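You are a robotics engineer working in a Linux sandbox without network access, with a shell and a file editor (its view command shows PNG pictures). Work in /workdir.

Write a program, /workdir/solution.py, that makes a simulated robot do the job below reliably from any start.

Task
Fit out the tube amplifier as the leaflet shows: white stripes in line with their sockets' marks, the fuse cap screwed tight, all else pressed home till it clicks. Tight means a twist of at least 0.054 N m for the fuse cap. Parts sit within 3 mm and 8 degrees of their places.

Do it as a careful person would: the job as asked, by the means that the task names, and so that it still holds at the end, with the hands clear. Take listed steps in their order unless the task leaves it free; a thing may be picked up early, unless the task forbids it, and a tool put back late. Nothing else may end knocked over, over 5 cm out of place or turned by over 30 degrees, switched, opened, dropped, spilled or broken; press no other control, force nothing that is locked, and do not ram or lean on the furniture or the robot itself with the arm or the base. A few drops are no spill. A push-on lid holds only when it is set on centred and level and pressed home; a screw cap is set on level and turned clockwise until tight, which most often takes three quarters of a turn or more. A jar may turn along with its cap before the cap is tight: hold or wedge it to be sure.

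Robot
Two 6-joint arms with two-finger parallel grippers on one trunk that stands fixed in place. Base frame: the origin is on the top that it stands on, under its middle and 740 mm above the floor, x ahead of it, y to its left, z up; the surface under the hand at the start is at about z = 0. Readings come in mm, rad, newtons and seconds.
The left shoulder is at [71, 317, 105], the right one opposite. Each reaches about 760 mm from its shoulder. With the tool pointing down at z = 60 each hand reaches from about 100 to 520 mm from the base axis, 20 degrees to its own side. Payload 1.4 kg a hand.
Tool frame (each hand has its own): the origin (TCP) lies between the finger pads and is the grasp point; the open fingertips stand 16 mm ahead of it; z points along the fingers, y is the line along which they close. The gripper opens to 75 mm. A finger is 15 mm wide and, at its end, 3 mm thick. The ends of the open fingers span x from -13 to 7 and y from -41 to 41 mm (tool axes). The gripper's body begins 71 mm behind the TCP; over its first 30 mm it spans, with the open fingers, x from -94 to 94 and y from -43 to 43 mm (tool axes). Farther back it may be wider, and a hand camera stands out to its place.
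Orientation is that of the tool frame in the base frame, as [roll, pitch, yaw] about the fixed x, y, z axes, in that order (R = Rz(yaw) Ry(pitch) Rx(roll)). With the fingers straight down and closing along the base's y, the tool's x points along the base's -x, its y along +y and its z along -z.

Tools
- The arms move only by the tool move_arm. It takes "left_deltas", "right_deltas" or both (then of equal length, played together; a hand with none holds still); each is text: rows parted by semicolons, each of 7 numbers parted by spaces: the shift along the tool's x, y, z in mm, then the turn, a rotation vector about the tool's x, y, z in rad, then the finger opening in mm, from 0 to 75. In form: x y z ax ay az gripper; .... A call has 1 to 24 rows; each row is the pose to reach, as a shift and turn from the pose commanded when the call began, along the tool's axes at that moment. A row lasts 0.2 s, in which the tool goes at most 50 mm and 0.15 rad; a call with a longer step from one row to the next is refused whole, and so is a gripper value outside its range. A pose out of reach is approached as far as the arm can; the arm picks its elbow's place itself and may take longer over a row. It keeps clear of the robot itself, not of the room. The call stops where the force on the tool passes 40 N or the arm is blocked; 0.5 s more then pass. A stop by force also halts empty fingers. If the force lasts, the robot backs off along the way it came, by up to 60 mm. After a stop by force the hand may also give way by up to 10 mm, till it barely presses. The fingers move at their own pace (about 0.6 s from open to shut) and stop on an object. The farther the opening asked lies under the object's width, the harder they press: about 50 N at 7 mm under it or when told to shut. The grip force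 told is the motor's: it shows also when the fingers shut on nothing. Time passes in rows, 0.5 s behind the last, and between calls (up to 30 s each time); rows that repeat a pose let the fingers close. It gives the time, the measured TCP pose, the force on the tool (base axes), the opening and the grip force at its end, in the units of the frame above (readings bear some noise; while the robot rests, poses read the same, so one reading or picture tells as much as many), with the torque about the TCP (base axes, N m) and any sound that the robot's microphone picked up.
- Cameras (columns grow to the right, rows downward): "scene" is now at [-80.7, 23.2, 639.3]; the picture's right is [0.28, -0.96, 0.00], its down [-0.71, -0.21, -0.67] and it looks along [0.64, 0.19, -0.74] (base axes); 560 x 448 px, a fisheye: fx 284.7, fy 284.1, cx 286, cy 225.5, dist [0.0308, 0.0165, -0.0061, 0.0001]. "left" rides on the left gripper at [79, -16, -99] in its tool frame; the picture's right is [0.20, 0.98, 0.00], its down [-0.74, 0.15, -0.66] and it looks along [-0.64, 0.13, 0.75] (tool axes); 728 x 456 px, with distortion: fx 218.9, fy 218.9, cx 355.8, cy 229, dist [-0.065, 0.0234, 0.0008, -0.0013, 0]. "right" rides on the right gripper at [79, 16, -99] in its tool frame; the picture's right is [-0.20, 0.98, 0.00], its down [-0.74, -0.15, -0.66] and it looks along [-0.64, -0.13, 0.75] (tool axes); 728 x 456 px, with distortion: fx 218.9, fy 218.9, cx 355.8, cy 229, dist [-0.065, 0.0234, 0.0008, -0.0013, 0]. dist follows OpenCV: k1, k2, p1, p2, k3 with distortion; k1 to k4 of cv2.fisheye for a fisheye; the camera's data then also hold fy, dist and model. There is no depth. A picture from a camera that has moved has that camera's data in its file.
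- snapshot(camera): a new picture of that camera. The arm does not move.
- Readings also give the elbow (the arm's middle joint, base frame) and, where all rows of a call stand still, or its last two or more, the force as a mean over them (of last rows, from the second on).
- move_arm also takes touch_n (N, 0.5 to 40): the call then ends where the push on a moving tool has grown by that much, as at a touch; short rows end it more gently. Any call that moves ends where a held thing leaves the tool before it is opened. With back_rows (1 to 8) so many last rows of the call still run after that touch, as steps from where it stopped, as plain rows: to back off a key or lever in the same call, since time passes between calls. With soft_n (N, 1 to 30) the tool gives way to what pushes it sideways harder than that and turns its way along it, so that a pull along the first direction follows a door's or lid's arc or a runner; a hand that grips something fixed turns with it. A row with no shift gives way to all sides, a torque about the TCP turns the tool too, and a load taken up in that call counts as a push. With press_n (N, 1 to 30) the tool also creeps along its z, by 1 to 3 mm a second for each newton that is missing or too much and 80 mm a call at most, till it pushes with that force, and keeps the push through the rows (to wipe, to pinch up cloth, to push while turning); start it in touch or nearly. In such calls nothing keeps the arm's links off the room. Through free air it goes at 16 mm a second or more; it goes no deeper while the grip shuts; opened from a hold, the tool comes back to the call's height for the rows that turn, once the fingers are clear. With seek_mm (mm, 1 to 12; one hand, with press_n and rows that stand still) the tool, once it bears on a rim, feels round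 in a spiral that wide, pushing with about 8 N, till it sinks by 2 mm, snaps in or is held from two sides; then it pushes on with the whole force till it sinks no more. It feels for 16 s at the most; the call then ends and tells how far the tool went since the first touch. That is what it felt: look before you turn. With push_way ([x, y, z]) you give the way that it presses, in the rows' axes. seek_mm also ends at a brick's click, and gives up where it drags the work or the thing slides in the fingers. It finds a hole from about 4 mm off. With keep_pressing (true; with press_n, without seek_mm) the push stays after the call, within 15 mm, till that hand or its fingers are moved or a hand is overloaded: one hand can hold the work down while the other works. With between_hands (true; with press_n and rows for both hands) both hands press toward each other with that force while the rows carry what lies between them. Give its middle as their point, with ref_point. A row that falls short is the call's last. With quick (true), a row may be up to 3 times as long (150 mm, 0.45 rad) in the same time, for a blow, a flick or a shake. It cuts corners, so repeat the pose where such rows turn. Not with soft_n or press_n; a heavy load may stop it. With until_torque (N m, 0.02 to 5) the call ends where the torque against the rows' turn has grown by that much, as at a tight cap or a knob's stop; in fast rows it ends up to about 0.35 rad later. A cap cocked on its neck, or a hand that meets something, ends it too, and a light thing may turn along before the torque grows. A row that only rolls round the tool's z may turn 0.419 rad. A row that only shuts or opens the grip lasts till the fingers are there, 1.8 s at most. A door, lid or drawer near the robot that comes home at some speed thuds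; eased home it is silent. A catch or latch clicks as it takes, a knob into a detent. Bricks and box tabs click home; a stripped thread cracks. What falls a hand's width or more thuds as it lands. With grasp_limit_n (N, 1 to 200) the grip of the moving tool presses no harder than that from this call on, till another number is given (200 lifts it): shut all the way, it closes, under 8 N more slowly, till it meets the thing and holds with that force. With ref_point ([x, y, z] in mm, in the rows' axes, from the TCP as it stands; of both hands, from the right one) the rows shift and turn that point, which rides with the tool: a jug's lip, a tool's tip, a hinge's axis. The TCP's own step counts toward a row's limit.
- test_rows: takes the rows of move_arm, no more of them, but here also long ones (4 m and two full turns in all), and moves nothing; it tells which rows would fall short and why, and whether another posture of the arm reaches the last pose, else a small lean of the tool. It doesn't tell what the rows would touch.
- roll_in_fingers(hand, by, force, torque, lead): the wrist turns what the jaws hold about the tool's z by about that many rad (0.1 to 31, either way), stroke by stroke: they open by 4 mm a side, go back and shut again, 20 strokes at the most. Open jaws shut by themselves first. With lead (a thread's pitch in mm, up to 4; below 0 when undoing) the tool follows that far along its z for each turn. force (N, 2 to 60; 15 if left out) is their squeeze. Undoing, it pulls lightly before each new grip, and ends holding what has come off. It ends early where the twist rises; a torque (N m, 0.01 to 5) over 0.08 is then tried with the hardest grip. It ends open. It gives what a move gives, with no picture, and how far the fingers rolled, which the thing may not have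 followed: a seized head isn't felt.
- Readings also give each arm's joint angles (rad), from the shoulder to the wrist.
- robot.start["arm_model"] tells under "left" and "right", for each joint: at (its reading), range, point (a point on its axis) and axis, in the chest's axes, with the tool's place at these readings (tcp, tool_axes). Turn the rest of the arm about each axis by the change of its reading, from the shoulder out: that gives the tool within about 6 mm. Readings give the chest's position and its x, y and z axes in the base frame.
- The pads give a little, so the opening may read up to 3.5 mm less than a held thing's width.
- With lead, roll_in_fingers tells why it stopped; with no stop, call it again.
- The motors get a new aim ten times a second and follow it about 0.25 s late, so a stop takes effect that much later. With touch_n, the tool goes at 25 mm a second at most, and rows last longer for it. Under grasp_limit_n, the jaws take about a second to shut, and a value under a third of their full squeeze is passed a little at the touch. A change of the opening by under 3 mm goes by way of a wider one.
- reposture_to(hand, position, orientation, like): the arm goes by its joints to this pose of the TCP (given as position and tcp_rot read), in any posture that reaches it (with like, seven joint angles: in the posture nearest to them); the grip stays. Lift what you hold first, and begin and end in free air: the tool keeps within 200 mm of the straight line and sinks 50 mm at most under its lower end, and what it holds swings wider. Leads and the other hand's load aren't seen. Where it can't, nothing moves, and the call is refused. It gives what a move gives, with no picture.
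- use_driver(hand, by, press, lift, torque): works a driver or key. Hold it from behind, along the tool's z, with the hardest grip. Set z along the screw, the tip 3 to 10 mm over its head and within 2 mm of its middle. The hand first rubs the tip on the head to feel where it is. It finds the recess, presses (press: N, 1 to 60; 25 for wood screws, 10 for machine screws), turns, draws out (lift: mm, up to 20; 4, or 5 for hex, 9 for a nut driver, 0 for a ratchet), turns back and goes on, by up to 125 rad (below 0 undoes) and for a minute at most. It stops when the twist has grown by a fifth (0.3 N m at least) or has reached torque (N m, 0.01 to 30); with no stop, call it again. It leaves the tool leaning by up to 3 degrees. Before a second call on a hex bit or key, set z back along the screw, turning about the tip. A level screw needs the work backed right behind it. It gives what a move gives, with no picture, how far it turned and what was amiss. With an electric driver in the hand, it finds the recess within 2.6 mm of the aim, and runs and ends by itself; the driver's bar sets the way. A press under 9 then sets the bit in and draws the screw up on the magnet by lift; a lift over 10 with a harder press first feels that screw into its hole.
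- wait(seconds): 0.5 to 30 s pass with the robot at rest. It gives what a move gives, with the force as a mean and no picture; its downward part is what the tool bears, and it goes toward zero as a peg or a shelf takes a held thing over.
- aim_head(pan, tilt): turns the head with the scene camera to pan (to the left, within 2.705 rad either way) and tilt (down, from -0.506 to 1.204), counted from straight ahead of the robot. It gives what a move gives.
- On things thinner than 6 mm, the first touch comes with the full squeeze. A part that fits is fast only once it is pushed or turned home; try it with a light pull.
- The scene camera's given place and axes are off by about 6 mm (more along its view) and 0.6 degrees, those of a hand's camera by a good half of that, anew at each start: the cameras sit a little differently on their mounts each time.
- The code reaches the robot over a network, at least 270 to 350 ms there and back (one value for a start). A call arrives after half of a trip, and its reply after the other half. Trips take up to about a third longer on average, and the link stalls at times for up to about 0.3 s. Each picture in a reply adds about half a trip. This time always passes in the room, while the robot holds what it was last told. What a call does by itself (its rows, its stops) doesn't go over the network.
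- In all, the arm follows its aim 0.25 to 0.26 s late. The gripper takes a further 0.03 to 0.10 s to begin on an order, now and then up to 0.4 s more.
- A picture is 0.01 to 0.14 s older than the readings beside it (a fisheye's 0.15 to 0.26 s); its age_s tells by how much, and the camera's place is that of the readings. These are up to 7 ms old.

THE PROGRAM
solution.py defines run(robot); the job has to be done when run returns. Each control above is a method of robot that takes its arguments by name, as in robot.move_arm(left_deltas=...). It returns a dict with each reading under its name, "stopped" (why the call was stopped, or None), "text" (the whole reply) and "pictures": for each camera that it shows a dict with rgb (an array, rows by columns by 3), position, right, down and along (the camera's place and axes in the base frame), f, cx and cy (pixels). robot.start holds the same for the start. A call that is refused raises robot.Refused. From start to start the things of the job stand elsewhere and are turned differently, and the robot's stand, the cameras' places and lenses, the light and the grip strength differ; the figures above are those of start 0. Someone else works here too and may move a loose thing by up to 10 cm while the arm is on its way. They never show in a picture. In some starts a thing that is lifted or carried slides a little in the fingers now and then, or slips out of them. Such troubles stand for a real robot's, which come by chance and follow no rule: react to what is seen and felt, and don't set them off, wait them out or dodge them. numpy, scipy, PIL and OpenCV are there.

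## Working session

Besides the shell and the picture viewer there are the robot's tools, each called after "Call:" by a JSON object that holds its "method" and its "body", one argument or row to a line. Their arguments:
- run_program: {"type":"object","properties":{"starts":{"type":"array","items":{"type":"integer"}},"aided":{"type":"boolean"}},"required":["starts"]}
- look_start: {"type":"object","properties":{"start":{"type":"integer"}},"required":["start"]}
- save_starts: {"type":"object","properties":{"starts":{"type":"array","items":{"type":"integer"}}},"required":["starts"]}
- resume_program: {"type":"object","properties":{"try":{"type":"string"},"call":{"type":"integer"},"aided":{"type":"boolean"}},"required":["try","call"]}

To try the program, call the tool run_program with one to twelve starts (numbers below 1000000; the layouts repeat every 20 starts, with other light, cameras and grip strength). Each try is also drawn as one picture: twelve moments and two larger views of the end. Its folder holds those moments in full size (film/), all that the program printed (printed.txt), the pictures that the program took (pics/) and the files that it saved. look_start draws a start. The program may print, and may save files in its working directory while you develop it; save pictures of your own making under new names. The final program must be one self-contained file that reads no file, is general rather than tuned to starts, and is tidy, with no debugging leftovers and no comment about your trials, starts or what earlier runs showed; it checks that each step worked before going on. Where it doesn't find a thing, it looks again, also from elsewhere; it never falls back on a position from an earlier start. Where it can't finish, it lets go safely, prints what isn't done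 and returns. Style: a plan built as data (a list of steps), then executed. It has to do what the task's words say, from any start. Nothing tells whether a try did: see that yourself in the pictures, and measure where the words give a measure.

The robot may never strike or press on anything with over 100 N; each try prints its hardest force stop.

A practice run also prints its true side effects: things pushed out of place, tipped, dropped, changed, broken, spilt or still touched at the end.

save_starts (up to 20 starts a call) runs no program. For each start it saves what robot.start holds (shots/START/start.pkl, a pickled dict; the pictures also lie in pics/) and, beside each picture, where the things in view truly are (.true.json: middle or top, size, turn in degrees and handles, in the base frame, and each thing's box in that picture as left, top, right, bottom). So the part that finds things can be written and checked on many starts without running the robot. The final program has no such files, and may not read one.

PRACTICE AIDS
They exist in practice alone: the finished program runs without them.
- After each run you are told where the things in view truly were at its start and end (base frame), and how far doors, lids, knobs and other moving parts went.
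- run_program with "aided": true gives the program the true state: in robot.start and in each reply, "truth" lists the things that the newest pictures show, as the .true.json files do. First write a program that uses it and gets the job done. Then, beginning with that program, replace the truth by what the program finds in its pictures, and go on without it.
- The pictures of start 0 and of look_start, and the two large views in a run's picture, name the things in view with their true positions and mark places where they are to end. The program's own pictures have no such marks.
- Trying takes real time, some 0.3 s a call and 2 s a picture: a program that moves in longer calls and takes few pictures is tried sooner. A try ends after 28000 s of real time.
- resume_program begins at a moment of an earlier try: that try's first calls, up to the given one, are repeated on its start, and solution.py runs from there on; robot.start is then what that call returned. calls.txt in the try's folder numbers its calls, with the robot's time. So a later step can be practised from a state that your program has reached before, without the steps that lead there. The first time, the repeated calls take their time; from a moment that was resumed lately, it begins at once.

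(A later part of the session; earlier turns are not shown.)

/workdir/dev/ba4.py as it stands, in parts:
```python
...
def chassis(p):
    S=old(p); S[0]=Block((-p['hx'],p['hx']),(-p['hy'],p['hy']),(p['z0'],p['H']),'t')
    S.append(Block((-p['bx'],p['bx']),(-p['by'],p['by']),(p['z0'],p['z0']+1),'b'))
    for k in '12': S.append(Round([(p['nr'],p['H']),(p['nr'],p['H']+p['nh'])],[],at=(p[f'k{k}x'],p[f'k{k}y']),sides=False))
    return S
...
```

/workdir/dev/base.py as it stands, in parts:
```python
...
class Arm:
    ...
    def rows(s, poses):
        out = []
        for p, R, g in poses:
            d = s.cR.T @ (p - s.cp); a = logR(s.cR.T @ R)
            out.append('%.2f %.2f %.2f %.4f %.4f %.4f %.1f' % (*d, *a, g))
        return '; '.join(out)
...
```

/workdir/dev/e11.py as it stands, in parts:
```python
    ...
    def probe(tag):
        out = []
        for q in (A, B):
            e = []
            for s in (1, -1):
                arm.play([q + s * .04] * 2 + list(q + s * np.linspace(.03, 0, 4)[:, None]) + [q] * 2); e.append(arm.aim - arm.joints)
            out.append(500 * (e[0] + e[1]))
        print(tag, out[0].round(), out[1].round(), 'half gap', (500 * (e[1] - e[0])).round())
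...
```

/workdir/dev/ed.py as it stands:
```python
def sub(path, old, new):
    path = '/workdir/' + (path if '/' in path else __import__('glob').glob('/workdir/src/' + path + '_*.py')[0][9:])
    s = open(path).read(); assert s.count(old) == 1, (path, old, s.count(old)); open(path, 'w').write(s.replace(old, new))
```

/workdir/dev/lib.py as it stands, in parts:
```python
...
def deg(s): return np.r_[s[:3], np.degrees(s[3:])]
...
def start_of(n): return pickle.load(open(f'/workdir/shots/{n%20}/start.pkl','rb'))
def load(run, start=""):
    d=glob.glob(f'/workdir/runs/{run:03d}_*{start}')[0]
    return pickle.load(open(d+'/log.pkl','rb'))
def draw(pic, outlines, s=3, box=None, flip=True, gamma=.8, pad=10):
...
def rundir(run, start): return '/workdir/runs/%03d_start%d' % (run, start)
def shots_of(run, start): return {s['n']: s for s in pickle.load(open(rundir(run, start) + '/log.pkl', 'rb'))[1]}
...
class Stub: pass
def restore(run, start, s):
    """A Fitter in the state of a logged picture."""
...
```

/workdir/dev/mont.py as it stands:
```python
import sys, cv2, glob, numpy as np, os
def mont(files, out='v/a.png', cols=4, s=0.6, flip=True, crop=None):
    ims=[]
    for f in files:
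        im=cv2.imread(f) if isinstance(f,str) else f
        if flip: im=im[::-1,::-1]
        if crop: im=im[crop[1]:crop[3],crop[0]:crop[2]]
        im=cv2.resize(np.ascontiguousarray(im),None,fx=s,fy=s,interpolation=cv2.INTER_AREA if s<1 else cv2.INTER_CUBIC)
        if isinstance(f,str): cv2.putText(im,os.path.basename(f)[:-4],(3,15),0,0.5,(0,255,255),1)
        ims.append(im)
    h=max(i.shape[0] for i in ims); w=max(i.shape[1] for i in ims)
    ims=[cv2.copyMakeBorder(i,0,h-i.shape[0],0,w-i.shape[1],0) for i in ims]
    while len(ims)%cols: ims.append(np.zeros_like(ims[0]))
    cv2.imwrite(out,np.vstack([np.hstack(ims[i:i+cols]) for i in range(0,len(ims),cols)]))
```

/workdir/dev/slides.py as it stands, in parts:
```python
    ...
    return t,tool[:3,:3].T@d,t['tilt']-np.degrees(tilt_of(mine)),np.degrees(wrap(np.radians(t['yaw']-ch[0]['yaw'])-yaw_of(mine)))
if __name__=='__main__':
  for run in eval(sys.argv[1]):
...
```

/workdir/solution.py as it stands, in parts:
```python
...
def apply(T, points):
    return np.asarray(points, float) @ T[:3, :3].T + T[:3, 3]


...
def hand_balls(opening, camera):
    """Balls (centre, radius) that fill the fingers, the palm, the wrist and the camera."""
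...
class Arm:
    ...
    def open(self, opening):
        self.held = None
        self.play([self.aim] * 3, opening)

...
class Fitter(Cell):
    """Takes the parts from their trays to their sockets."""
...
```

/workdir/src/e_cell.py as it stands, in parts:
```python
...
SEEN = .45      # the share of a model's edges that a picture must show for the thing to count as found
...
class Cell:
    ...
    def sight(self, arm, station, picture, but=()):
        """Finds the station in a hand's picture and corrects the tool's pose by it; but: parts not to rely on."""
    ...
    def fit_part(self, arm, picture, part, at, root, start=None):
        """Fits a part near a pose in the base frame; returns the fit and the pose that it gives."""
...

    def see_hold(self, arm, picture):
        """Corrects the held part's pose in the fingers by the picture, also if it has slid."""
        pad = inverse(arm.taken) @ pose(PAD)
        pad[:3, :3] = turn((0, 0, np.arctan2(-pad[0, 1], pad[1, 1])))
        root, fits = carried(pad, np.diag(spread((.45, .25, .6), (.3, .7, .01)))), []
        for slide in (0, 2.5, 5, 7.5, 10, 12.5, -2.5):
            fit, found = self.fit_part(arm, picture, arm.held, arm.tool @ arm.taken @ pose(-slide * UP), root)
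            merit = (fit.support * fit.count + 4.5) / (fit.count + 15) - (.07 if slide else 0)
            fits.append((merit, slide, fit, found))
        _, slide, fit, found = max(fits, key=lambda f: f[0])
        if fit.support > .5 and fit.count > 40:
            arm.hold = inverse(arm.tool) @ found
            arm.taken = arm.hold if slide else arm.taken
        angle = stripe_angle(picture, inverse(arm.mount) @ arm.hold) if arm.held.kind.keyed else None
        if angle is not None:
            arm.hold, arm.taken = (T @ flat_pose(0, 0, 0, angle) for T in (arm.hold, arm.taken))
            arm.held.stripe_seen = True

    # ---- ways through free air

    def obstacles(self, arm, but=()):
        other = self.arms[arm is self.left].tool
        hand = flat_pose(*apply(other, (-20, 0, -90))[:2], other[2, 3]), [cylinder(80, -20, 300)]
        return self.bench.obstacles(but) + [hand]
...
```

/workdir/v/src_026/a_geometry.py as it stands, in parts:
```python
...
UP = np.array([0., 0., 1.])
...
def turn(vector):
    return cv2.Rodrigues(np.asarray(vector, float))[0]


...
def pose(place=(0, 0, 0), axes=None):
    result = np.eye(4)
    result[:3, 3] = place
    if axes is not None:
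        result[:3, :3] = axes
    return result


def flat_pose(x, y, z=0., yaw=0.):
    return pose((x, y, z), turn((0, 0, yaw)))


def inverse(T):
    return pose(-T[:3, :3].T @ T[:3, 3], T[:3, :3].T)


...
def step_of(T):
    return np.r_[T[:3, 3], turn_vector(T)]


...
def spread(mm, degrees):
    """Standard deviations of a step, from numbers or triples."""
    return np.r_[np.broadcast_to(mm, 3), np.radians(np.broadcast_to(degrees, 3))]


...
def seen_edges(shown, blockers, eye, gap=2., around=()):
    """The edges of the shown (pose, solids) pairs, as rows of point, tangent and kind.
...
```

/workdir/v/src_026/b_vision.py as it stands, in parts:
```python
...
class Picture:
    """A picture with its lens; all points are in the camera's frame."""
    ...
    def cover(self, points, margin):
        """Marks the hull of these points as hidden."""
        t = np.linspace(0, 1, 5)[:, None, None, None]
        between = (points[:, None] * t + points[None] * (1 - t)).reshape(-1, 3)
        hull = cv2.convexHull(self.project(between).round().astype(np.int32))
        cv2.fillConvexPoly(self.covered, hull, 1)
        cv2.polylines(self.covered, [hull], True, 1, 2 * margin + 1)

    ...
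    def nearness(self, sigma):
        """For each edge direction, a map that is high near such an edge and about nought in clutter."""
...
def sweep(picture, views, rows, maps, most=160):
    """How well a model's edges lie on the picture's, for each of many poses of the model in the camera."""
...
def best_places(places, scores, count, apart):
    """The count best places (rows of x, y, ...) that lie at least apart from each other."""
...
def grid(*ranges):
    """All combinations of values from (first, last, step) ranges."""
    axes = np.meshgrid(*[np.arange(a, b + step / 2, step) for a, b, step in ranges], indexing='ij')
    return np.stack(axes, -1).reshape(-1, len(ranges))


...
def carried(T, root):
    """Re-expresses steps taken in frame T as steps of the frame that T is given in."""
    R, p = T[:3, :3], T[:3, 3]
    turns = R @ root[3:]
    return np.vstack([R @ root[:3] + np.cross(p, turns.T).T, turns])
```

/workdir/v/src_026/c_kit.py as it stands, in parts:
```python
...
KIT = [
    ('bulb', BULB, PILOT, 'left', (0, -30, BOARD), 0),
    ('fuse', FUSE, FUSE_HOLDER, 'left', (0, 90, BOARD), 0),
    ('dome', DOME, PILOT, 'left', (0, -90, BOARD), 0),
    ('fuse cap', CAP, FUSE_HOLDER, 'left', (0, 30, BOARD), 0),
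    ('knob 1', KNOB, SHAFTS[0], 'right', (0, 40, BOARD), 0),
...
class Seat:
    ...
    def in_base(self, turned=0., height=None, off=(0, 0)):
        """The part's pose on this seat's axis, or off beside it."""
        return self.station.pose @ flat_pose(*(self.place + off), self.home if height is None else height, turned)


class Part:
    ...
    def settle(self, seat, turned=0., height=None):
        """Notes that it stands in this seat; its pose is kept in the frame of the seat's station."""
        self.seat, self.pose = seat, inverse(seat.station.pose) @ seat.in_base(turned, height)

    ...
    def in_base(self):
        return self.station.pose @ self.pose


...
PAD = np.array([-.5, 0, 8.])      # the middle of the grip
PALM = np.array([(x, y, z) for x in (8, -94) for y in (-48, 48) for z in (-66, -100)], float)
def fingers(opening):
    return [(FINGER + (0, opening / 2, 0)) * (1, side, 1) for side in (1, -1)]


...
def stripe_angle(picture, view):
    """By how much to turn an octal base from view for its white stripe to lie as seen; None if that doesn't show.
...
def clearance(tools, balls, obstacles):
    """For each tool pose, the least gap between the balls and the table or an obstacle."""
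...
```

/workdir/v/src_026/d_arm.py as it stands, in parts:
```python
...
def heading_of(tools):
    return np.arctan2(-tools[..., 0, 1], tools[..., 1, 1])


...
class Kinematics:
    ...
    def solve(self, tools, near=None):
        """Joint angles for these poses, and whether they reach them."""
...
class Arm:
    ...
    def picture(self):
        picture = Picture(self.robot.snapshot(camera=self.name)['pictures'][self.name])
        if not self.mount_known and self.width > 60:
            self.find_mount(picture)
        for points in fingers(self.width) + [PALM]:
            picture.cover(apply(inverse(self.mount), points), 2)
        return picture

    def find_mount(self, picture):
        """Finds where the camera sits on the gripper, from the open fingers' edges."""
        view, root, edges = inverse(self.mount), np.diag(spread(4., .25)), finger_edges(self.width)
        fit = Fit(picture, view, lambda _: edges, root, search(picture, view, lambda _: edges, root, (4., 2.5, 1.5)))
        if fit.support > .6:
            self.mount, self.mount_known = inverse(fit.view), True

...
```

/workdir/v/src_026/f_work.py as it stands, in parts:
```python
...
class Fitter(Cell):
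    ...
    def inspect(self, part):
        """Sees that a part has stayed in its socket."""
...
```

```bash
cd /workdir && cp v/solution_027.py solution.py && export OMP_NUM_THREADS=1 && cat > dev/t_probe.py <<'E'
exec(open('dev/lib.py').read())
import re, collections
D = pickle.load(open('runs/029_start9/probe.pkl', 'rb'))
r = Stub(); r.start = start_of(9); F = Fitter(r)
print([a.kin.base for a in F.arms], F.left.kin.points)
groups = collections.defaultdict(list)
for name, centre, T, q, stops, text, oq, mount in D:
    arm = F.left if name == 'left' else F.right
    why = re.findall(r'row \d: ([^;]*);', text); rows = re.findall(r'fall short: row ([\d, ]*)', text)
    key = 'ok' if 'every row' in text else (why[0] if why else text[:80])
    B = hand_balls(45., mount[:3, 3]); C = apply(T, B[:, :3]); d = np.hypot(*(C[:, :2] - centre[:2]).T) - B[:, 3]
    k = d.argmin()
    groups[(name, tuple(np.round(centre[:2])), key)].append((d.min(), C[k, 2], k, rows))
for k, v in sorted(groups.items()):
    d = np.array([x[0] for x in v]); print(k, len(v), np.percentile(d, [0, 5, 25, 50, 75, 95, 100]).round(), collections.Counter(str(x[3]) for x in v).most_common(3))
E
python3 dev/t_probe.py | cut -c1-260
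```

```text
[array([ 60.1, 299.9,  64.2]), array([  60.1, -300.1,   64.2])] [[ 60.1 299.9  64.2]
 [ 69.4 317.6 105.1]
 [112.5 399.5 352.4]
 [229.7 622.9 352.1]
 [248.5 658.7 278.6]
 [230.2 624.3 242.8]]
('left', (np.int64(-20), np.int64(0)), 'ok') 88 [-11.  33.  48. 101. 137. 177. 193.] [('[]', 88)]
('left', (np.int64(-20), np.int64(0)), 'the arm would meet the other arm') 2 [135. 139. 153. 171. 189. 203. 207.] [("['6 ']", 2)]
('left', (np.int64(-20), np.int64(0)), "the arm would meet the robot's body") 30 [-27. -18.   9.  20.  44. 172. 201.] [("['6 ']", 19), ("['5, 6 ']", 9), ("['4, 5, 6 ']", 2)]
('left', (np.float64(60.0), np.float64(-300.0)), 'ok') 228 [ 41.  64. 102. 151. 191. 238. 279.] [('[]', 228)]
('left', (np.float64(60.0), np.float64(-300.0)), 'the arm would meet the other arm') 13 [ 2. 12. 34. 37. 44. 56. 61.] [("['6 ']", 10), ("['5, 6 ']", 3)]
('left', (np.float64(60.0), np.float64(-300.0)), "the arm would meet the robot's body") 19 [-18.   1.  33.  52.  69. 188. 215.] [("['6 ']", 17), ("['5, 6 ']", 2)]
('left', (np.float64(60.0), np.float64(300.0)), 'joint 4 at its end (1 is at the shoulder)') 1 [209. 209. 209. 209. 209. 209. 209.] [("['6 ']", 1)]
('left', (np.float64(60.0), np.float64(300.0)), 'joint 4, 6 at its end (1 is at the shoulder)') 1 [86. 86. 86. 86. 86. 86. 86.] [("['6 ']", 1)]
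('left', (np.float64(60.0), np.float64(300.0)), 'joint 6 at its end (1 is at the shoulder)') 4 [ 94. 100. 122. 151. 175. 185. 187.] [("['6 ']", 4)]
('left', (np.float64(60.0), np.float64(300.0)), 'ok') 163 [ -5.  32.  85. 126. 158. 210. 226.] [('[]', 163)]
('left', (np.float64(60.0), np.float64(300.0)), "the arm would meet the robot's body") 31 [-7. -2. 11. 33. 50. 71. 95.] [("['6 ']", 27), ("['5, 6 ']", 4)]
('right', (np.int64(-20), np.int64(0)), 'ok') 102 [  0.  37.  64.  93. 124. 162. 189.] [('[]', 102)]
('right', (np.int64(-20), np.int64(0)), "the arm would meet the robot's body") 18 [-12.  -8.   2.  17.  36. 178. 187.] [("['6 ']", 10), ("['5, 6 ']", 7), ("['5 ']", 1)]
('right', (np.float64(60.0), np.float64(-300.0)), 'joint 4 at its end (1 is at the shoulder)') 3 [138. 143. 162. 186. 202. 214. 217.] [("['6 ']", 2), ("['5, 6 ']", 1)]
('right', (np.float64(60.0), np.float64(-300.0)), 'joint 4, 6 at its end (1 is at the shoulder)') 2 [192. 193. 197. 202. 208. 212. 213.] [("['6 ']", 2)]
('right', (np.float64(60.0), np.float64(-300.0)), 'joint 6 at its end (1 is at the shoulder)') 3 [127. 131. 147. 168. 185. 199. 203.] [("['6 ']", 3)]
('right', (np.float64(60.0), np.float64(-300.0)), 'ok') 161 [-10.  42.  83. 121. 156. 198. 227.] [('[]', 161)]
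('right', (np.float64(60.0), np.float64(-300.0)), "the arm would meet the robot's body") 31 [-24. -16.  10.  36.  48.  60. 198.] [("['6 ']", 28), ("['5, 6 ']", 3)]
('right', (np.float64(60.0), np.float64(300.0)), 'ok') 236 [ 46.  62.  96. 140. 187. 241. 279.] [('[]', 236)]
('right', (np.float64(60.0), np.float64(300.0)), 'the arm would meet the other arm') 10 [31. 34. 42. 46. 48. 60. 65.] [("['6 ']", 8), ("['5, 6 ']", 2)]
('right', (np.float64(60.0), np.float64(300.0)), "the arm would meet the robot's body") 14 [ 40.  40.  42.  53.  64. 117. 177.] [("['6 ']", 14)]
```

```bash
cd /workdir && export OMP_NUM_THREADS=1 && cat > dev/t_probe.py <<'E'
exec(open('dev/lib.py').read())
import re, collections
D = pickle.load(open('runs/029_start9/probe.pkl', 'rb'))
r = Stub(); r.start = start_of(9); F = Fitter(r)
rows_ = []
for name, centre, T, q, stops, text, oq, mount in D:
    arm = F.left if name == 'left' else F.right; other = F.arms[arm is F.left]
    why = re.findall(r'row \d: ([^;]*);', text); rows = re.findall(r'fall short: row ([\d, ]*)', text)
    key = 'ok' if 'every row' in text else (why[0] if why else text[:80])
    if 'joint' in key or (rows and '6' not in rows[0]): continue
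    B = hand_balls(45., mount[:3, 3]); C = apply(T, B[:, :3]); out = []
    for c in (arm.kin.base, other.kin.base, np.array([-20, 0, 0])):
        d = np.hypot(*(C[:, :2] - c[:2]).T) - B[:, 3]; k = d.argmin(); out += [d[k], C[k, 2], len(B) - k]
    g = clearance(T[None], B, F.bench.fixtures)[0]; low = (C[:, 2] - B[:, 3]).min()
    rows_.append((key, name, np.array(out), g, low, T, q))
for key, name, o, g, low, T, q in rows_:
    if key != 'ok' and g > 3: print(key[-10:], name, o.round(), 'gap %.0f low %.0f' % (g, low), T[:3, 3].round(), 'h %.0f l %.0f' % (np.degrees(heading_of(T)), np.degrees(np.arccos(-T[2, 2]))))
T = pose([204.3, -252.3, 89.7], Rotation.from_euler('xyz', [-3.098, 0.874, 2.688]).as_matrix()); B = hand_balls(45., F.left.mount[:3, 3]); C = apply(T, B[:, :3])
d = np.hypot(*(C[:, :2] - F.right.kin.base[:2]).T) - B[:, 3]; k = d.argmin(); print('2009', d[k], C[k], len(B) - k, clearance(T[None], B, F.bench.fixtures))
E
python3 dev/t_probe.py | cut -c1-200
```

```text
 other arm left [447. 255.   8.  44. 245.  39. 147. 255.   8.] gap 3 low 93 [ 125. -223.  136.] h -18 l 61
bot's body left [300. 188.   8. 215. 105.  51.  66.  54.   1.] gap 24 low 24 [180. -54.  39.] h -11 l 44
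 other arm left [365. 165.   1.  36. 266.   7. 114. 165.   1.] gap 5 low 69 [  97. -184.   85.] h -92 l 12
bot's body left [435. 179.   8.  78. 103.  51. 156. 179.   8.] gap 14 low 19 [ 173. -197.   46.] h -12 l 54
bot's body left [390.  57.   1.  64. 144.  35. 106.  57.   1.] gap 3 low 15 [ 127. -202.   31.] h -54 l 39
bot's body left [384.  65.   1.  74.  66. 231. 165. 203.   8.] gap 10 low 44 [  95. -217.   69.] h -118 l 53
 other arm left [434. 283.   8.  61. 230.  43. 148. 283.   8.] gap 14 low 116 [ 123. -207.  131.] h -25 l 42
bot's body left [  5. 168.   1. 503. 260.  35. 254. 260.  35.] gap 12 low 130 [158. 249. 146.] h -45 l 41
bot's body left [ 69.  84.   1. 664.  84.   1. 379.  84.   1.] gap 5 low 54 [141. 501.  69.] h 60 l 44
bot's body left [ 74. 108.  51. 426. 104.  29. 168. 197.   7.] gap 8 low 8 [152. 217.  24.] h -135 l 6
bot's body left [264. 126.  51. 221. 179.  29.  44. 179.  35.] gap 9 low 49 [ 51. -30.  63.] h -160 l 48
bot's body left [206. 173.  43. 294. 190.  36.  49.  72. 231.] gap 14 low 61 [42. 43. 76.] h -178 l 48
 other arm left [386. 196.   1.  33. 263.  32. 135. 196.   1.] gap 9 low 137 [  80. -225.  154.] h -105 l 32
bot's body left [ 81. 118.   1. 300. 187.   7.  43.  93.  35.] gap 5 low 5 [ 55. 122.  21.] h -85 l 1
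 other arm right [433. 254.   8.  65. 214.  40. 137. 254.   8.] gap 9 low 94 [127. 198. 119.] h 15 l 53
 other arm right [460. 266.   8.  48. 194.  48. 191. 266.   8.] gap 16 low 104 [182. 283. 143.] h 45 l 59
bot's body right [469. 177.   8.  80.  45.   1. 217.  45.   1.] gap 11 low 11 [229. 217.  26.] h 11 l 43
bot's body right [-10. 164.   1. 568. 164.   1. 279. 164.   1.] gap 8 low 62 [ 109. -377.   78.] h -53 l 10
bot's body right [167.  66.   1. 306. 185.  35.  40.  65. 140.] gap 5 low 45 [ 18. -49.  69.] h 152 l 52
2009 73.82953571873907 [ 119.2  -202.81  229.23] 8 [11.48]
```

```bash
cd /workdir && cat runs/024_start1014/printed.txt; tail -32 runs/024_start1014/calls.txt | head -22 | tr '\n' ';'; echo; ls runs/024_start1014/pics | grep png | tail -16 | tr '\n' ' '; grep -h "hold step" runs/02[0-6]*/log.txt | wc -l; cat dev/drops.py; cat dev/faults.py | head -70
```

```text
output tube 2: stopped in row 10 (left hand): the held thing left the tool; the commanded pose is now the measured one
output tube 2: the right tray is not where it was
output tube 2: the output tube 2 is not to be found standing anywhere near
output tube 2: the output tube 2 is not to be found standing anywhere near
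output tube 2: the output tube 2 is not to be found standing anywhere near
output tube 2: the output tube 2 is not to be found standing anywhere near
Giving up: the output tube 2 is not to be found standing anywhere near
Not done: output tube 2
504 1048.0 s move_arm;505 1048.3 s snapshot;506 1051.3 s move_arm;507 1051.7 s snapshot;508 1053.8 s move_arm;509 1054.1 s snapshot;510 1057.0 s move_arm;511 1057.3 s snapshot;512 1061.2 s move_arm;513 1061.4 s snapshot;514 1064.5 s move_arm;515 1064.9 s snapshot;516 1068.6 s move_arm;517 1070.5 s move_arm;518 1070.8 s snapshot;519 1073.7 s move_arm;520 1074.0 s snapshot;521 1078.0 s move_arm;522 1078.3 s snapshot;523 1081.4 s move_arm;524 1081.7 s snapshot;525 1085.4 s move_arm;
558_left.png 560_left.png 562_left.png 564_left.png 566_left.png 568_left.png 570_left.png 572_left.png 575_left.png 577_left.png 579_left.png 581_left.png 585_left.png 587_left.png 589_left.png 591_left.png 801
# drop experiment (development only): where do parts land that leave the fingers?
class Dropped(Exception): pass
RNG = None
def drop_play(arm, share):
    """Makes the next travel open the fingers part of the way along."""
    plain = arm.play
    def play(aims, opening=None, **options):
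        del arm.play
        k = max(1, int(share * (len(aims) - 2))); aims = aims[:k + 3]
        start, *poses = arm.kin.forward([arm.aim, *aims])[0]; arm.held = None
        for first in range(0, len(poses), 24):
            text = '; '.join('%.3f %.3f %.3f %.5f %.5f %.5f %.2f' % (*step_of(inverse(start) @ T), 0 if first + i < k - 1 else 75) for i, T in enumerate(poses[first:first + 24]))
            arm.note(arm.robot.move_arm(**{arm.name + '_deltas': text})); start = poses[first:first + 24][-1]
        arm.aim, arm.opening = aims[-1], 75.
        raise Dropped(arm.kin.forward(aims[min(k, len(aims) - 1)] + arm.offsets)[0][0] @ arm.hold)
    arm.play = play
TRUE = {'bulb': 'pilot bulb', 'fuse': 'glass fuse', 'dome': 'pilot dome', 'fuse cap': 'fuse cap', 'knob': 'round control knob', 'small tube': 'small tube', 'shield': 'tube shield', 'rectifier': 'rectifier tube', 'capacitor': 'can capacitor', 'output tube': 'output tube'}
def _run(robot):
    f = Fitter(robot); f.survey(); rng = np.random.default_rng(int(robot.start['left_position'][0] * 10 + robot.start['pictures']['left']['rgb'].sum()) % 100000)
    def truth():
        for a in f.arms: f.park(a, .4)
        robot.aim_head(pan=.2, tilt=1.); return robot.snapshot(camera='scene')['truth']
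    before, DROPS = truth(), []
    for action, name in PLAN:
        part = f.bench.parts[name]
        try:
            arm = f.take(part); share = rng.uniform(.05, .95); drop_play(arm, share)
            f.insert(arm, part.socket, f.choose_turn(arm, part), None)
        except Dropped as d: at = d.args[0]
        except Trouble as t:
            print(name, 'trouble', t); part.seat = None
            for a in f.arms: a.__dict__.pop('play', None); a.held = None; a.open(75)
            continue
        heard = [l for l in robot.last['text'].splitlines() if l.startswith('heard')]; robot.wait(seconds=2)
        after = truth()
        new = [t for t in after if not any(u['name'] == t['name'] and np.linalg.norm(np.subtract(u['centre'], t['centre'])) < 3 for u in before)]
        mine = [t for t in new if t['name'] == TRUE[name.rstrip(' 123')]]
        print('%s from %s:' % (name, at[:3, 3].round()), '; '.join('%s %s tilt %s d %.0f' % ('' if t in mine else t['name'], np.array(t['centre'], int), t.get('tilt'), np.hypot(*(t['centre'][:2] - at[:2, 3]))) for t in new) or 'not seen', *heard)
        before, ns = after, []
        try:
            for place in [at[:3, 3]] + [np.array(t['centre']) for t in mine[:1]]:
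                f.hover(arm, place, 40); station = f.bench.spot(place[:2]).station; f.sight(arm, station, arm.picture()); ns.append(robot.n)
        except Trouble as t: print('  hover', t)
        DROPS.append(dict(name=name, at=at, shots=ns, mine=mine, truth=after)); pickle.dump(DROPS, open('drops.pkl', 'wb'))
# fault injection (development only): exercises the trouble paths
PLAN = [p for p in PLAN if p[1] in ('bulb', 'fuse', 'dome', 'fuse cap', 'knob 1', 'small tube 1', 'shield 1', 'rectifier')]
DONE = set()
def once(tag):
    if tag in DONE: return False
    DONE.add(tag); say('FAULT', tag); return True
_grasp, _insert, _sink2, _turn = Fitter.grasp, Fitter.insert, Fitter.sink, Fitter.turn_cap
def drop(arm):
    held = arm.held; arm.open(held.kind.width + 14); arm.glide(arm.eased(pose(45 * UP) @ arm.tool)); arm.held = held; arm.play([arm.aim] * 6, 0.)
def grasp(self, arm, part):
    r = _grasp(self, arm, part)
    if part.name == 'dome' and once('drop dome beside'):
        arm.glide(arm.eased(pose((-25, -20, -8)) @ arm.tool)); drop(arm)
    if part.name == 'small tube 1' and once('drop tube into holder'):
        arm.glide(arm.eased(pose((0, 0, -18)) @ arm.tool)); drop(arm)
    if part.name == 'knob 1' and once('chassis lost'):
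        self.bench.chassis.pose = self.bench.chassis.pose @ flat_pose(-50, -60, 0, .3)
    return r
def sink(self, arm, seat, *a):
    name = arm.held.name
    if name in ('bulb', 'shield 1', 'rectifier') and seat is arm.held.socket and (once(name + ' trouble 1') or once(name + ' trouble 2')):
        raise Trouble('injected')
    return _sink2(self, arm, seat, *a)
def turn_cap(self, arm, seat, turns, height):
    r = _turn(self, arm, seat, turns, height)
    if height < 62.3 and once('cap stroke'):
        arm.stopped = True; raise Trouble('injected')
    return r
Fitter.grasp, Fitter.sink, Fitter.turn_cap = grasp, sink, turn_cap
```

```bash
cd /workdir && export OMP_NUM_THREADS=1 && cat > dev/t_big.py <<'E'
exec(open('dev/lib.py').read())
d = rundir(27, 2008)
def pic(n, hand='left'):
    j = json.load(open(f'{d}/pics/{n:03d}_{hand}.json')); j['rgb'] = cv2.imread(f'{d}/pics/{n:03d}_{hand}.png')[..., ::-1].copy(); return Picture(j)
r = Stub(); r.start = start_of(8); F = Fitter(r); arm = F.left
arm.find_mount(pic(6)); print(arm.mount_known, arm.mount[:3, 3])
F.bench.chassis.pose = flat_pose(309, 158, 0, np.radians(-2)); tray = F.bench.stations[2]
tray.pose = flat_pose(209, -211, 0, np.radians(-6)); F.bench.stations[1].pose = flat_pose(213, 494, 0, np.radians(-3))
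for name, p in F.bench.parts.items():
    if name == 'capacitor': break
    p.settle(p.socket)
part = F.bench.parts['capacitor']
def at(n, station, but=()):
    p = pic(n); arm.width = 33.8
    for points in fingers(arm.width) + [PALM]: p.cover(apply(inverse(arm.mount), points), 2)
    arm.joints = arm.kin.solve(p.told @ inverse(arm.mount))[0][0]; arm.local = np.eye(4); arm.travelled = True
    f = F.sight(arm, station, p, but); return p, f
p, f = at(480, tray, [part]); print(f.support)
hold = inverse(arm.tool) @ part.in_base(); arm.taken = arm.hold = pose((0, -apply(hold, part.kind.grip_at * UP)[1], 0)) @ hold
arm.held, part.seat = part, None; first = arm.taken; ims = []
for n in (484, 488, 492, 509, 518, 522, 560, 630, 672):
    p, f = at(n, F.bench.chassis if n < 515 or n > 640 else tray)
    pad = inverse(first) @ pose(PAD); pad[:3, :3] = turn((0, 0, np.arctan2(-pad[0, 1], pad[1, 1])))
    root = carried(pad, np.diag(spread((.45, .25, .6), (.3, .7, .01)))); res = []
    for slide in np.arange(0, 34, 2.5):
        fit, found = F.fit_part(arm, p, part, arm.tool @ first @ pose(-slide * UP), root); res.append((fit.support, slide, fit, found))
    print(n, f and round(f.support, 2), ' '.join('%.2f' % x[0] for x in res))
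    _, slide, fit, found = max(res, key=lambda x: x[0])
    root = carried(pad, np.diag(spread((2, .25, 2), (1, 4, .01))))
    fit2, found2 = F.fit_part(arm, p, part, found, root)
    print('   ', slide, deg(step_of(inverse(arm.tool @ first) @ found)), '%.2f' % fit2.support, deg(step_of(inverse(arm.tool @ first) @ found2)))
    if n in (484, 492, 518, 672): ims.append(draw(p, [(fit.outline.pixels, fit.weight)], 3, pad=25))
    pickle.dump(first, open('v/first.pkl', 'wb'))
mont(ims, cols=4, s=1, flip=False)
E
python3 dev/t_big.py
```

```text
True [ 75.39 -15.25 -97.59]
0.6118020651538939
484 0.62 0.36 0.31 0.52 0.52 0.45 0.40 0.34 0.39 0.37 0.45 0.45 0.63 0.62 0.54
    27.5 [ -2.83   0.1  -28.6   -0.04   2.02   0.  ] 0.63 [ -3.6   -0.01 -28.48  -0.16   2.76   0.  ]
488 0.59 0.22 0.28 0.29 0.31 0.30 0.32 0.28 0.34 0.35 0.36 0.35 0.31 0.35 0.31
    22.5 [ -2.64   0.54 -22.95   0.16   1.87   0.  ] 0.40 [ -9.05   0.96 -22.24   0.53   3.15   0.02]
492 0.58 0.19 0.28 0.29 0.31 0.30 0.31 0.30 0.35 0.35 0.35 0.34 0.35 0.35 0.31
    17.5 [ -1.54   0.43 -19.42   0.07   0.75  -0.  ] 0.39 [ -7.61   0.76 -18.82   0.35   1.4   -0.  ]
509 0.58 0.23 0.31 0.29 0.32 0.31 0.32 0.32 0.35 0.30 0.30 0.30 0.35 0.34 0.33
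    17.5 [ -0.95   1.12 -18.     0.41   0.46   0.  ] 0.39 [ -5.73   2.06 -17.56   1.25   1.04  -0.  ]
518 0.59 0.31 0.34 0.51 0.51 0.39 0.32 0.22 0.26 0.27 0.40 0.45 0.49 0.25 0.19
    5.0 [ 4.72 -1.1  -6.43 -0.52 -2.84 -0.  ] 0.56 [ 5.61 -1.61 -6.95 -1.1  -2.18 -0.02]
522 0.57 0.30 0.23 0.30 0.37 0.41 0.40 0.43 0.36 0.35 0.38 0.62 0.59 0.64 0.63
    30.0 [ -1.61  -0.28 -28.32  -0.06   1.13  -0.  ] 0.64 [ -5.76  -0.83 -27.33  -0.43   4.2   -0.  ]
560 0.54 0.27 0.27 0.31 0.27 0.28 0.28 0.39 0.32 0.28 0.28 0.32 0.33 0.39 0.39
    32.5 [  0.89  -0.65 -29.89  -0.33  -0.65   0.01] 0.58 [-13.64  -0.17 -23.85   0.07   6.24   0.02]
630 0.55 0.24 0.24 0.25 0.23 0.25 0.37 0.38 0.37 0.24 0.33 0.31 0.33 0.34 0.25
    15.0 [ -4.97  -0.6  -14.12  -0.36   4.07   0.02] 0.48 [-11.    -0.55 -13.62  -0.2    5.02   0.01]
672 None 0.24 0.21 0.29 0.29 0.34 0.36 0.34 0.25 0.25 0.24 0.26 0.30 0.32 0.29
    12.5 [ -3.12  -0.39 -12.48  -0.17   3.27  -0.02] 0.39 [ -2.7   -0.4  -12.56  -0.15   4.08  -0.02]
```

View /workdir/v/a.png

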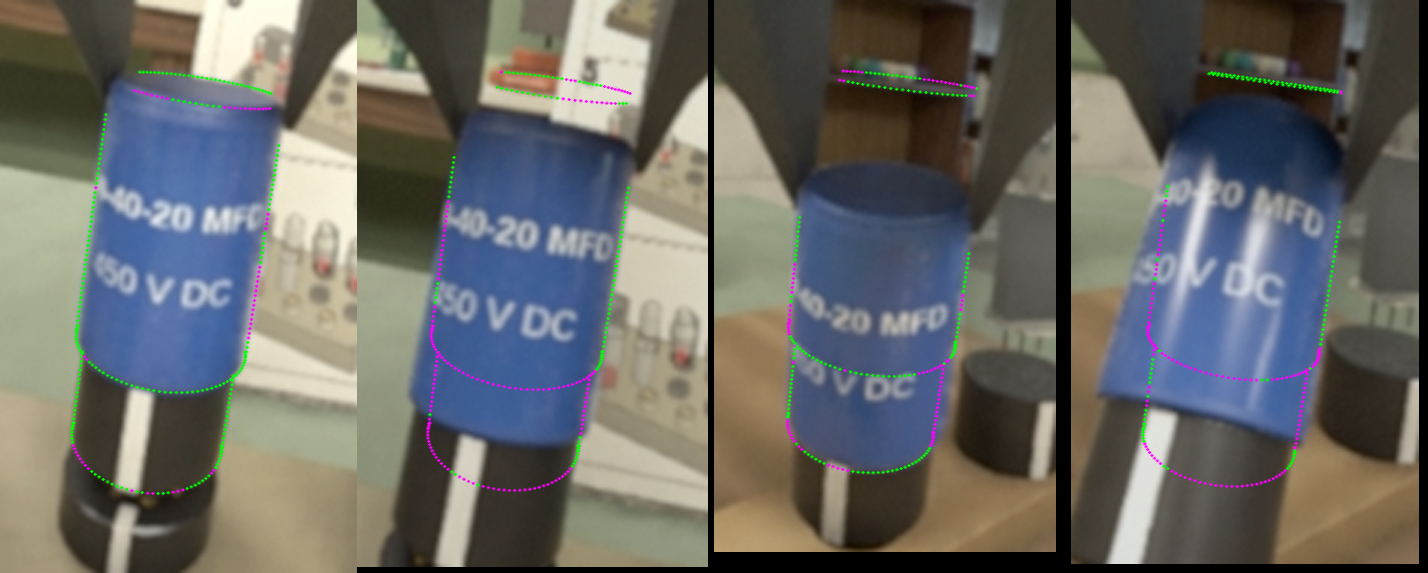

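```bash
cd /workdir && export OMP_NUM_THREADS=1 && ls -d runs/*/log.pkl | sed 's/runs\///; s/\/log.pkl//' | tr '\n' ' ' && cat > dev/t_hold2.py <<'E'
exec(open('dev/lib.py').read())
def candidates(F, arm, picture):
    kind, taken = arm.held.kind, arm.taken
    def fit_at(hold, doubt):
        pad = inverse(hold) @ pose(PAD); pad[:3, :3] = turn((0, 0, np.arctan2(-pad[0, 1], pad[1, 1])))
        fit, found = F.fit_part(arm, picture, arm.held, arm.tool @ hold, carried(pad, np.diag(doubt)))
        return fit.support, fit.count, inverse(arm.tool) @ found
    out = [(0, 0) + fit_at(taken, spread((.45, .25, .6), (.3, .7, .01)))]
    at = apply(inverse(taken), PAD)[2]
    moves = grid((-5, kind.height + 8 - at, 1), (-30, 30, 1.5))
    holds = np.array([pose(PAD, turn((0, np.radians(a), 0))) @ pose(-PAD) @ taken @ pose(-s * UP) for s, a in moves])
    views = inverse(arm.mount) @ holds
    rows = seen_edges([(np.eye(4), kind.solids)], [], inverse(inverse(arm.mount) @ taken)[:3, 3] + 8 * UP, 1.)
    scores = sweep(picture, views, rows, picture.nearness(1.3))
    for s, a, k in best_places(np.c_[moves, np.arange(len(moves))], scores, 6, 4):
        out.append((s, a) + fit_at(holds[int(k)], spread((1., .25, .6), (.3, 1., .01))))
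    return out
if __name__ == '__main__':
    half = int(sys.argv[1]); rng = np.random.default_rng(half); res = []
    dirs = sorted(glob.glob('runs/02[0-5]_*/log.pkl'))[half::2]
    for f in dirs:
        run, start = int(f[5:8]), int(f.split('start')[1].split('/')[0])
        for s in shots_of(run, start).values():
            if not s['held'] or not any(x[0] == s['held'] for x in s.get('fits', [])): continue
            try: F, arm, p = restore(run, start, s)
            except Exception as e: print(run, start, repr(e)); break
            true, kind = arm.hold, arm.held.kind
            a = candidates(F, arm, p)
            slide, swing = rng.uniform(3, kind.height - kind.grip_at + 4), rng.choice([0, 0, 1]) * rng.uniform(-20, 20)
            arm.taken = pose(PAD, turn((0, -np.radians(swing), 0))) @ pose(-PAD) @ true @ pose(slide * UP)
            b = candidates(F, arm, p)
            res.append((run, start, s['n'], s['held'], true, a, (slide, swing), b))
    pickle.dump(res, open(f'v/hold{half}.pkl', 'wb')); print(len(res))
E
(time python3 dev/t_hold2.py 0 & python3 dev/t_hold2.py 1; wait) 2>&1 | tail
```

```text
003_start0 004_start7 005_start7 006_start7 007_start7 008_start2 008_start7 009_start2 009_start7 010_start0 010_start11 010_start2 010_start7 011_start2 011_start7 012_start1 012_start12 012_start3 012_start4 012_start5 012_start8 015_start0 015_start13 015_start3 015_start9 016_start0 016_start13 016_start3 016_start9 017_start0 017_start13 017_start3 017_start9 018_start20 018_start21 018_start22 018_start23 018_start24 018_start25 018_start26 018_start27 019_start28 019_start29 019_start30 019_start31 019_start32 019_start33 019_start34 019_start35 019_start36 019_start37 019_start38 019_start39 020_start100 020_start101 020_start102 020_start103 020_start104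 020_start105 020_start106 020_start107 020_start108 020_start109 020_start110 020_start111 021_start106 022_start106 023_start201 023_start206 025_start1014 025_start1023 026_start300 026_start303 026_start309 026_start317 395
406

real	3m29.956s
user	3m16.219s
sys	0m3.216s
```

```bash
cd /workdir && export OMP_NUM_THREADS=1 && cat > dev/t_hold3.py <<'E'
exec(open('dev/lib.py').read())
import collections
R = pickle.load(open('v/hold0.pkl', 'rb')) + pickle.load(open('v/hold1.pkl', 'rb'))
kinds = {k[0]: k[1] for k in KIT}
def err(name, true, hold):
    P = np.array([[0, 0, 0], [0, 0, kinds[name].height]]); return np.linalg.norm(apply(true, P) - apply(hold, P), axis=1)[0]
merit = lambda c: (c[2] * c[3] + 4.5) / (c[3] + 15)
G = collections.defaultdict(list)
for run, start, n, name, true, a, (sl, sw), b in R:
    alt = [merit(c) - merit(a[0]) for c in a[1:] if err(name, true, c[4]) > 3]
    good = [merit(c) for c in b if err(name, true, c[4]) <= 3]; bad = [merit(c) for c in b[1:] if err(name, true, c[4]) > 3]
    G[name.rstrip(' 123')].append((a[0][2], max(alt, default=-1), max(good, default=0), max(bad, default=0), merit(b[0]), err(name, true, b[0][4])))
for k, v in G.items():
    v = np.array(v); w = v[v[:, 5] > 3]
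    print('%-12s' % k, len(v), 'support', np.percentile(v[:, 0], [0, 5, 50]), 'false lead', np.percentile(v[:, 1], [50, 90, 99, 100]), '| found', round((w[:, 2] > 0).mean(), 2), 'best', round((w[:, 2] > w[:, 3]).mean(), 2), 'lead over default', np.percentile((w[:, 2] - w[:, 4])[w[:, 2] > 0], [0, 5, 25, 50]), 'default', np.percentile(w[:, 4], [50, 95, 100]))
E
python3 dev/t_hold3.py
```

```text
bulb         47 support [0.51 0.54 0.67] false lead [-0.02  0.03  0.07  0.08] | found 0.66 best 0.55 lead over default [-0.05  0.05  0.15  0.24] default [0.29 0.46 0.57]
fuse         40 support [0.57 0.59 0.72] false lead [-0.01  0.02  0.04  0.04] | found 0.82 best 0.48 lead over default [-0.02  0.03  0.09  0.12] default [0.43 0.55 0.6 ]
dome         51 support [0.45 0.46 0.58] false lead [0.02 0.06 0.09 0.1 ] | found 0.94 best 0.34 lead over default [-0.04  0.04  0.13  0.18] default [0.34 0.44 0.62]
fuse cap     54 support [0.52 0.57 0.66] false lead [-0.14 -0.05 -0.02 -0.01] | found 1.0 best 1.0 lead over default [0.2  0.29 0.34 0.38] default [0.26 0.35 0.42]
knob         82 support [0.58 0.6  0.69] false lead [-0.24 -0.15 -0.04  0.02] | found 1.0 best 1.0 lead over default [0.15 0.27 0.31 0.38] default [0.29 0.4  0.5 ]
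small tube   109 support [0.39 0.43 0.5 ] false lead [-0.05  0.01  0.05  0.06] | found 0.75 best 0.67 lead over default [-0.01  0.11  0.17  0.2 ] default [0.29 0.39 0.48]
shield       221 support [0.39 0.58 0.71] false lead [-0.23 -0.12 -0.02  0.13] | found 1.0 best 0.99 lead over default [-0.14  0.15  0.27  0.34] default [0.35 0.5  0.7 ]
rectifier    65 support [0.54 0.56 0.68] false lead [-0.31 -0.19 -0.06 -0.05] | found 1.0 best 1.0 lead over default [0.22 0.26 0.31 0.38] default [0.3  0.39 0.44]
capacitor    42 support [0.66 0.75 0.85] false lead [-0.35 -0.25 -0.17 -0.17] | found 1.0 best 1.0 lead over default [0.28 0.33 0.43 0.46] default [0.34 0.42 0.49]
output tube  90 support [0.47 0.5  0.59] false lead [-0.24 -0.09  0.01  0.01] | found 1.0 best 1.0 lead over default [0.22 0.24 0.28 0.32] default [0.26 0.34 0.36]
```

```bash
cd /workdir && export OMP_NUM_THREADS=1 && python3 - <<'E'
exec(open('/workdir/dev/ed.py').read())
import inspect
print(inspect.getsource(sub) if False else open('/workdir/dev/ed.py').read())
E
cat >> dev/t_hold3.py <<'E'
for base, per in ((.07, 0), (.07, .004), (.08, .006), (.1, .004)):
    G = collections.defaultdict(list)
    for run, start, n, name, true, a, (sl, sw), b in R:
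        def pick(c):
            c = max(c, key=lambda x: merit(x) - (base + per * abs(x[1]) if x is not c[0] else 0)); return c
        A, B = pick(a), pick(b)
        G[name.rstrip(' 123')].append((err(name, true, A[4]) > 2 and A[2] > .5, err(name, true, B[4]) < 3 and B[2] > .5, err(name, true, B[4]) < 3 and B[2] > .42, sw != 0))
    print(base, per, ' '.join('%s %d %.2f/%.2f %.2f;' % (k[:5], np.array(v)[:, 0].sum(), *np.array([x[1:3] for x in v if not x[3]]).mean(0), np.mean([x[2] for x in v if x[3]])) for k, v in G.items()))
E
python3 dev/t_hold3.py | tail -4
```

```text
def sub(path, old, new):
    path = '/workdir/' + (path if '/' in path else __import__('glob').glob('/workdir/src/' + path + '_*.py')[0][9:])
    s = open(path).read(); assert s.count(old) == 1, (path, old, s.count(old)); open(path, 'w').write(s.replace(old, new))

0.07 0 bulb 1 0.48/0.48 0.69; fuse 0 0.44/0.44 0.40; dome 3 0.37/0.37 0.25; fuse  0 1.00/1.00 1.00; knob 0 1.00/1.00 1.00; small 0 0.44/0.67 0.65; shiel 1 0.98/0.98 1.00; recti 0 1.00/1.00 1.00; capac 0 1.00/1.00 1.00; outpu 0 0.97/1.00 1.00;
0.07 0.004 bulb 0 0.52/0.52 0.62; fuse 0 0.44/0.44 0.33; dome 0 0.51/0.51 0.25; fuse  0 1.00/1.00 1.00; knob 0 1.00/1.00 1.00; small 0 0.45/0.68 0.60; shiel 1 0.98/0.98 1.00; recti 0 1.00/1.00 1.00; capac 0 1.00/1.00 1.00; outpu 0 0.95/1.00 1.00;
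0.08 0.006 bulb 0 0.52/0.52 0.44; fuse 0 0.48/0.48 0.20; dome 0 0.63/0.63 0.19; fuse  0 1.00/1.00 1.00; knob 0 1.00/1.00 1.00; small 0 0.45/0.68 0.51; shiel 0 0.98/0.98 0.96; recti 0 1.00/1.00 1.00; capac 0 1.00/1.00 1.00; outpu 0 0.95/1.00 1.00;
0.1 0.004 bulb 0 0.52/0.52 0.56; fuse 0 0.28/0.28 0.27; dome 0 0.49/0.49 0.25; fuse  0 1.00/1.00 1.00; knob 0 1.00/1.00 1.00; small 0 0.45/0.67 0.58; shiel 0 0.97/0.97 0.96; recti 0 1.00/1.00 1.00; capac 0 1.00/1.00 1.00; outpu 0 0.95/1.00 1.00;
```

```bash
cd /workdir && export OMP_NUM_THREADS=1 && python3 - <<'E'
exec(open('/workdir/dev/ed.py').read())
s = open('/workdir/src/e_cell.py').read()
old = s[s.index('    def see_hold('):s.index('        angle = stripe_angle(')]
new = '''    def see_hold(self, arm, picture):
        """Corrects the held part's pose in the fingers by the picture, also if it has slid or swung."""
        kind, view, fits = arm.held.kind, inverse(arm.mount), []
        moves = grid((-30, 50, 2.5), (-30, 30, 3))      # mm along its axis, degrees about the line between the pads
        heights = apply(inverse(arm.taken), PAD)[2] + moves[:, 0]
        moves = moves[(heights > kind.grip_at - 4.5) & (heights < kind.height + 8) | ~moves.any(1)]
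        holds = np.array([pose(PAD, turn((0, np.radians(swing), 0))) @ pose(-PAD) @ arm.taken @ pose(-slide * UP)
                          for slide, swing in moves])
        rows = seen_edges([(np.eye(4), kind.solids)], [], inverse(view @ arm.taken)[:3, 3], 1.)
        scores = sweep(picture, view @ holds, rows, picture.nearness(1.5))
        for k in np.flatnonzero((moves[:, 1] == 0) | (scores > np.sort(scores)[-6])):
            root = carried(inverse(holds[k]) @ pose(PAD), np.diag(spread(.3, .01)))
            pad = inverse(holds[k]) @ pose(PAD)
            pad[:3, :3] = turn((0, 0, np.arctan2(-pad[0, 1], pad[1, 1])))
            root = carried(pad, np.diag(spread((.45, .25, .6), (.3, .7, .01))))
            fit, found = self.fit_part(arm, picture, arm.held, arm.tool @ holds[k], root)
            unlikely = .07 * moves[k].any() + .005 * abs(moves[k, 1])
            fits.append(((fit.support * fit.count + 4.5) / (fit.count + 15) - unlikely, unlikely, fit, found))
        _, moved, fit, found = max(fits, key=lambda f: f[0])
        if fit.support > SEEN and fit.count > 40:
            arm.hold = inverse(arm.tool) @ found
            arm.taken = arm.hold if moved else arm.taken
'''.replace("            root = carried(inverse(holds[k]) @ pose(PAD), np.diag(spread(.3, .01)))\n", "")
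sub('e', old, new)
E
cat > dev/t_hold2.py <<'E'
exec(open('dev/lib.py').read())
half = int(sys.argv[1]); rng = np.random.default_rng(half); res = []
for f in sorted(glob.glob('runs/02[0-5]_*/log.pkl'))[half::2]:
    run, start = int(f[5:8]), int(f.split('start')[1].split('/')[0])
    for s in shots_of(run, start).values():
        if not s['held'] or not any(x[0] == s['held'] for x in s.get('fits', [])): continue
        F, arm, p = restore(run, start, s)
        true, kind, taken = arm.hold, arm.held.kind, arm.taken
        t0 = time.time(); F.see_hold(arm, p); a = arm.hold; moved = np.abs((arm.taken - taken)[:3, 3]).max() > .01; t0 = time.time() - t0
        slide, swing = rng.uniform(3, kind.height - kind.grip_at + 4), rng.choice([0, 0, 1]) * rng.uniform(-20, 20)
        arm.hold = arm.taken = pose(PAD, turn((0, -np.radians(swing), 0))) @ pose(-PAD) @ true @ pose(slide * UP)
        kind.grip_at -= slide; F.see_hold(arm, p); kind.grip_at += slide
        res.append((run, start, s['n'], s['held'], true, a, moved, (slide, swing), arm.hold, t0))
pickle.dump(res, open(f'v/hold{half}.pkl', 'wb')); print(len(res))
E
cat > dev/t_hold3.py <<'E'
exec(open('dev/lib.py').read())
import collections
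R = pickle.load(open('v/hold0.pkl', 'rb')) + pickle.load(open('v/hold1.pkl', 'rb'))
G = collections.defaultdict(list)
for run, start, n, name, true, a, moved, (sl, sw), b, t in R:
    e = (inverse(true) @ b)[:3, 3]
    G[name.rstrip(' 123')].append((moved, np.linalg.norm((a - true)[:3, 3]), np.hypot(*e[:2]), abs(e[2]), sw != 0, t))
    if moved: print('moved', run, start, n, name, deg(step_of(inverse(true) @ a)))
for k, v in G.items():
    v = np.array(v); ok = (v[:, 2] < 2) & (v[:, 3] < 3)
    print('%-12s' % k, len(v), 'moved', int(v[:, 0].sum()), 'change', np.percentile(v[:, 1], [50, 100]), 'slid ok %.2f swung ok %.2f' % (ok[v[:, 4] == 0].mean(), ok[v[:, 4] == 1].mean()), 'cpu %.2f' % v[:, 5].mean())
E
(python3 dev/t_hold2.py 0 & python3 dev/t_hold2.py 1; wait) 2>&1 | tail; python3 dev/t_hold3.py
```

```text
395
406
moved 20 100 413 shield 3 [-0.04 -0.15  0.09  0.14 -0.02  0.  ]
moved 20 108 85 fuse cap [ 0.23  0.2   0.34  2.3  -2.7   0.  ]
moved 20 108 87 fuse cap [ 0.32  0.36  0.14  1.5  -1.76  0.  ]
moved 20 108 89 fuse cap [ 0.24  0.32  0.2   1.68 -1.99  0.  ]
moved 20 108 91 fuse cap [ 0.31  0.27  0.27  2.13 -2.48  0.  ]
moved 20 110 89 fuse cap [ 0.24  0.17  0.28  1.91 -2.24  0.01]
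moved 25 1014 326 shield 1 [ 0.31  0.09  0.31  0.62 -1.44 -0.  ]
moved 20 103 87 fuse cap [ 0.25  0.22  0.27  2.37 -2.74  0.01]
moved 20 103 93 fuse cap [ 0.29  0.27  0.24  2.07 -2.42  0.01]
moved 20 107 86 fuse cap [ 0.25  0.2   0.28  1.81 -2.16 -0.  ]
moved 20 107 90 fuse cap [ 0.29  0.29  0.2   1.91 -2.29 -0.  ]
moved 20 111 86 fuse cap [ 0.24  0.16  0.33  2.13 -2.5   0.  ]
moved 20 111 88 fuse cap [ 0.26  0.21  0.29  2.   -2.36  0.  ]
moved 20 111 376 shield 3 [ 0.28  0.24  0.47  1.34 -1.45 -0.  ]
moved 25 1023 71 dome [-1.18 -0.43  1.52  0.02 -0.01  0.  ]
bulb         47 moved 0 change [0. 0.] slid ok 0.00 swung ok 0.00 cpu 0.20
fuse         40 moved 0 change [0.   0.01] slid ok 0.04 swung ok 0.33 cpu 0.18
dome         51 moved 1 change [0.01 1.97] slid ok 0.80 swung ok 0.19 cpu 0.29
fuse cap     54 moved 11 change [0.01 0.61] slid ok 1.00 swung ok 0.95 cpu 0.23
knob         82 moved 0 change [0.01 0.06] slid ok 1.00 swung ok 0.96 cpu 0.24
small tube   109 moved 0 change [0.01 0.88] slid ok 0.86 swung ok 0.30 cpu 0.35
shield       221 moved 3 change [0.  0.6] slid ok 0.98 swung ok 0.96 cpu 0.30
rectifier    65 moved 0 change [0.01 0.11] slid ok 1.00 swung ok 1.00 cpu 0.48
capacitor    42 moved 0 change [0.01 0.05] slid ok 1.00 swung ok 1.00 cpu 0.37
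output tube  90 moved 0 change [0.02 2.55] slid ok 0.95 swung ok 1.00 cpu 0.63
```

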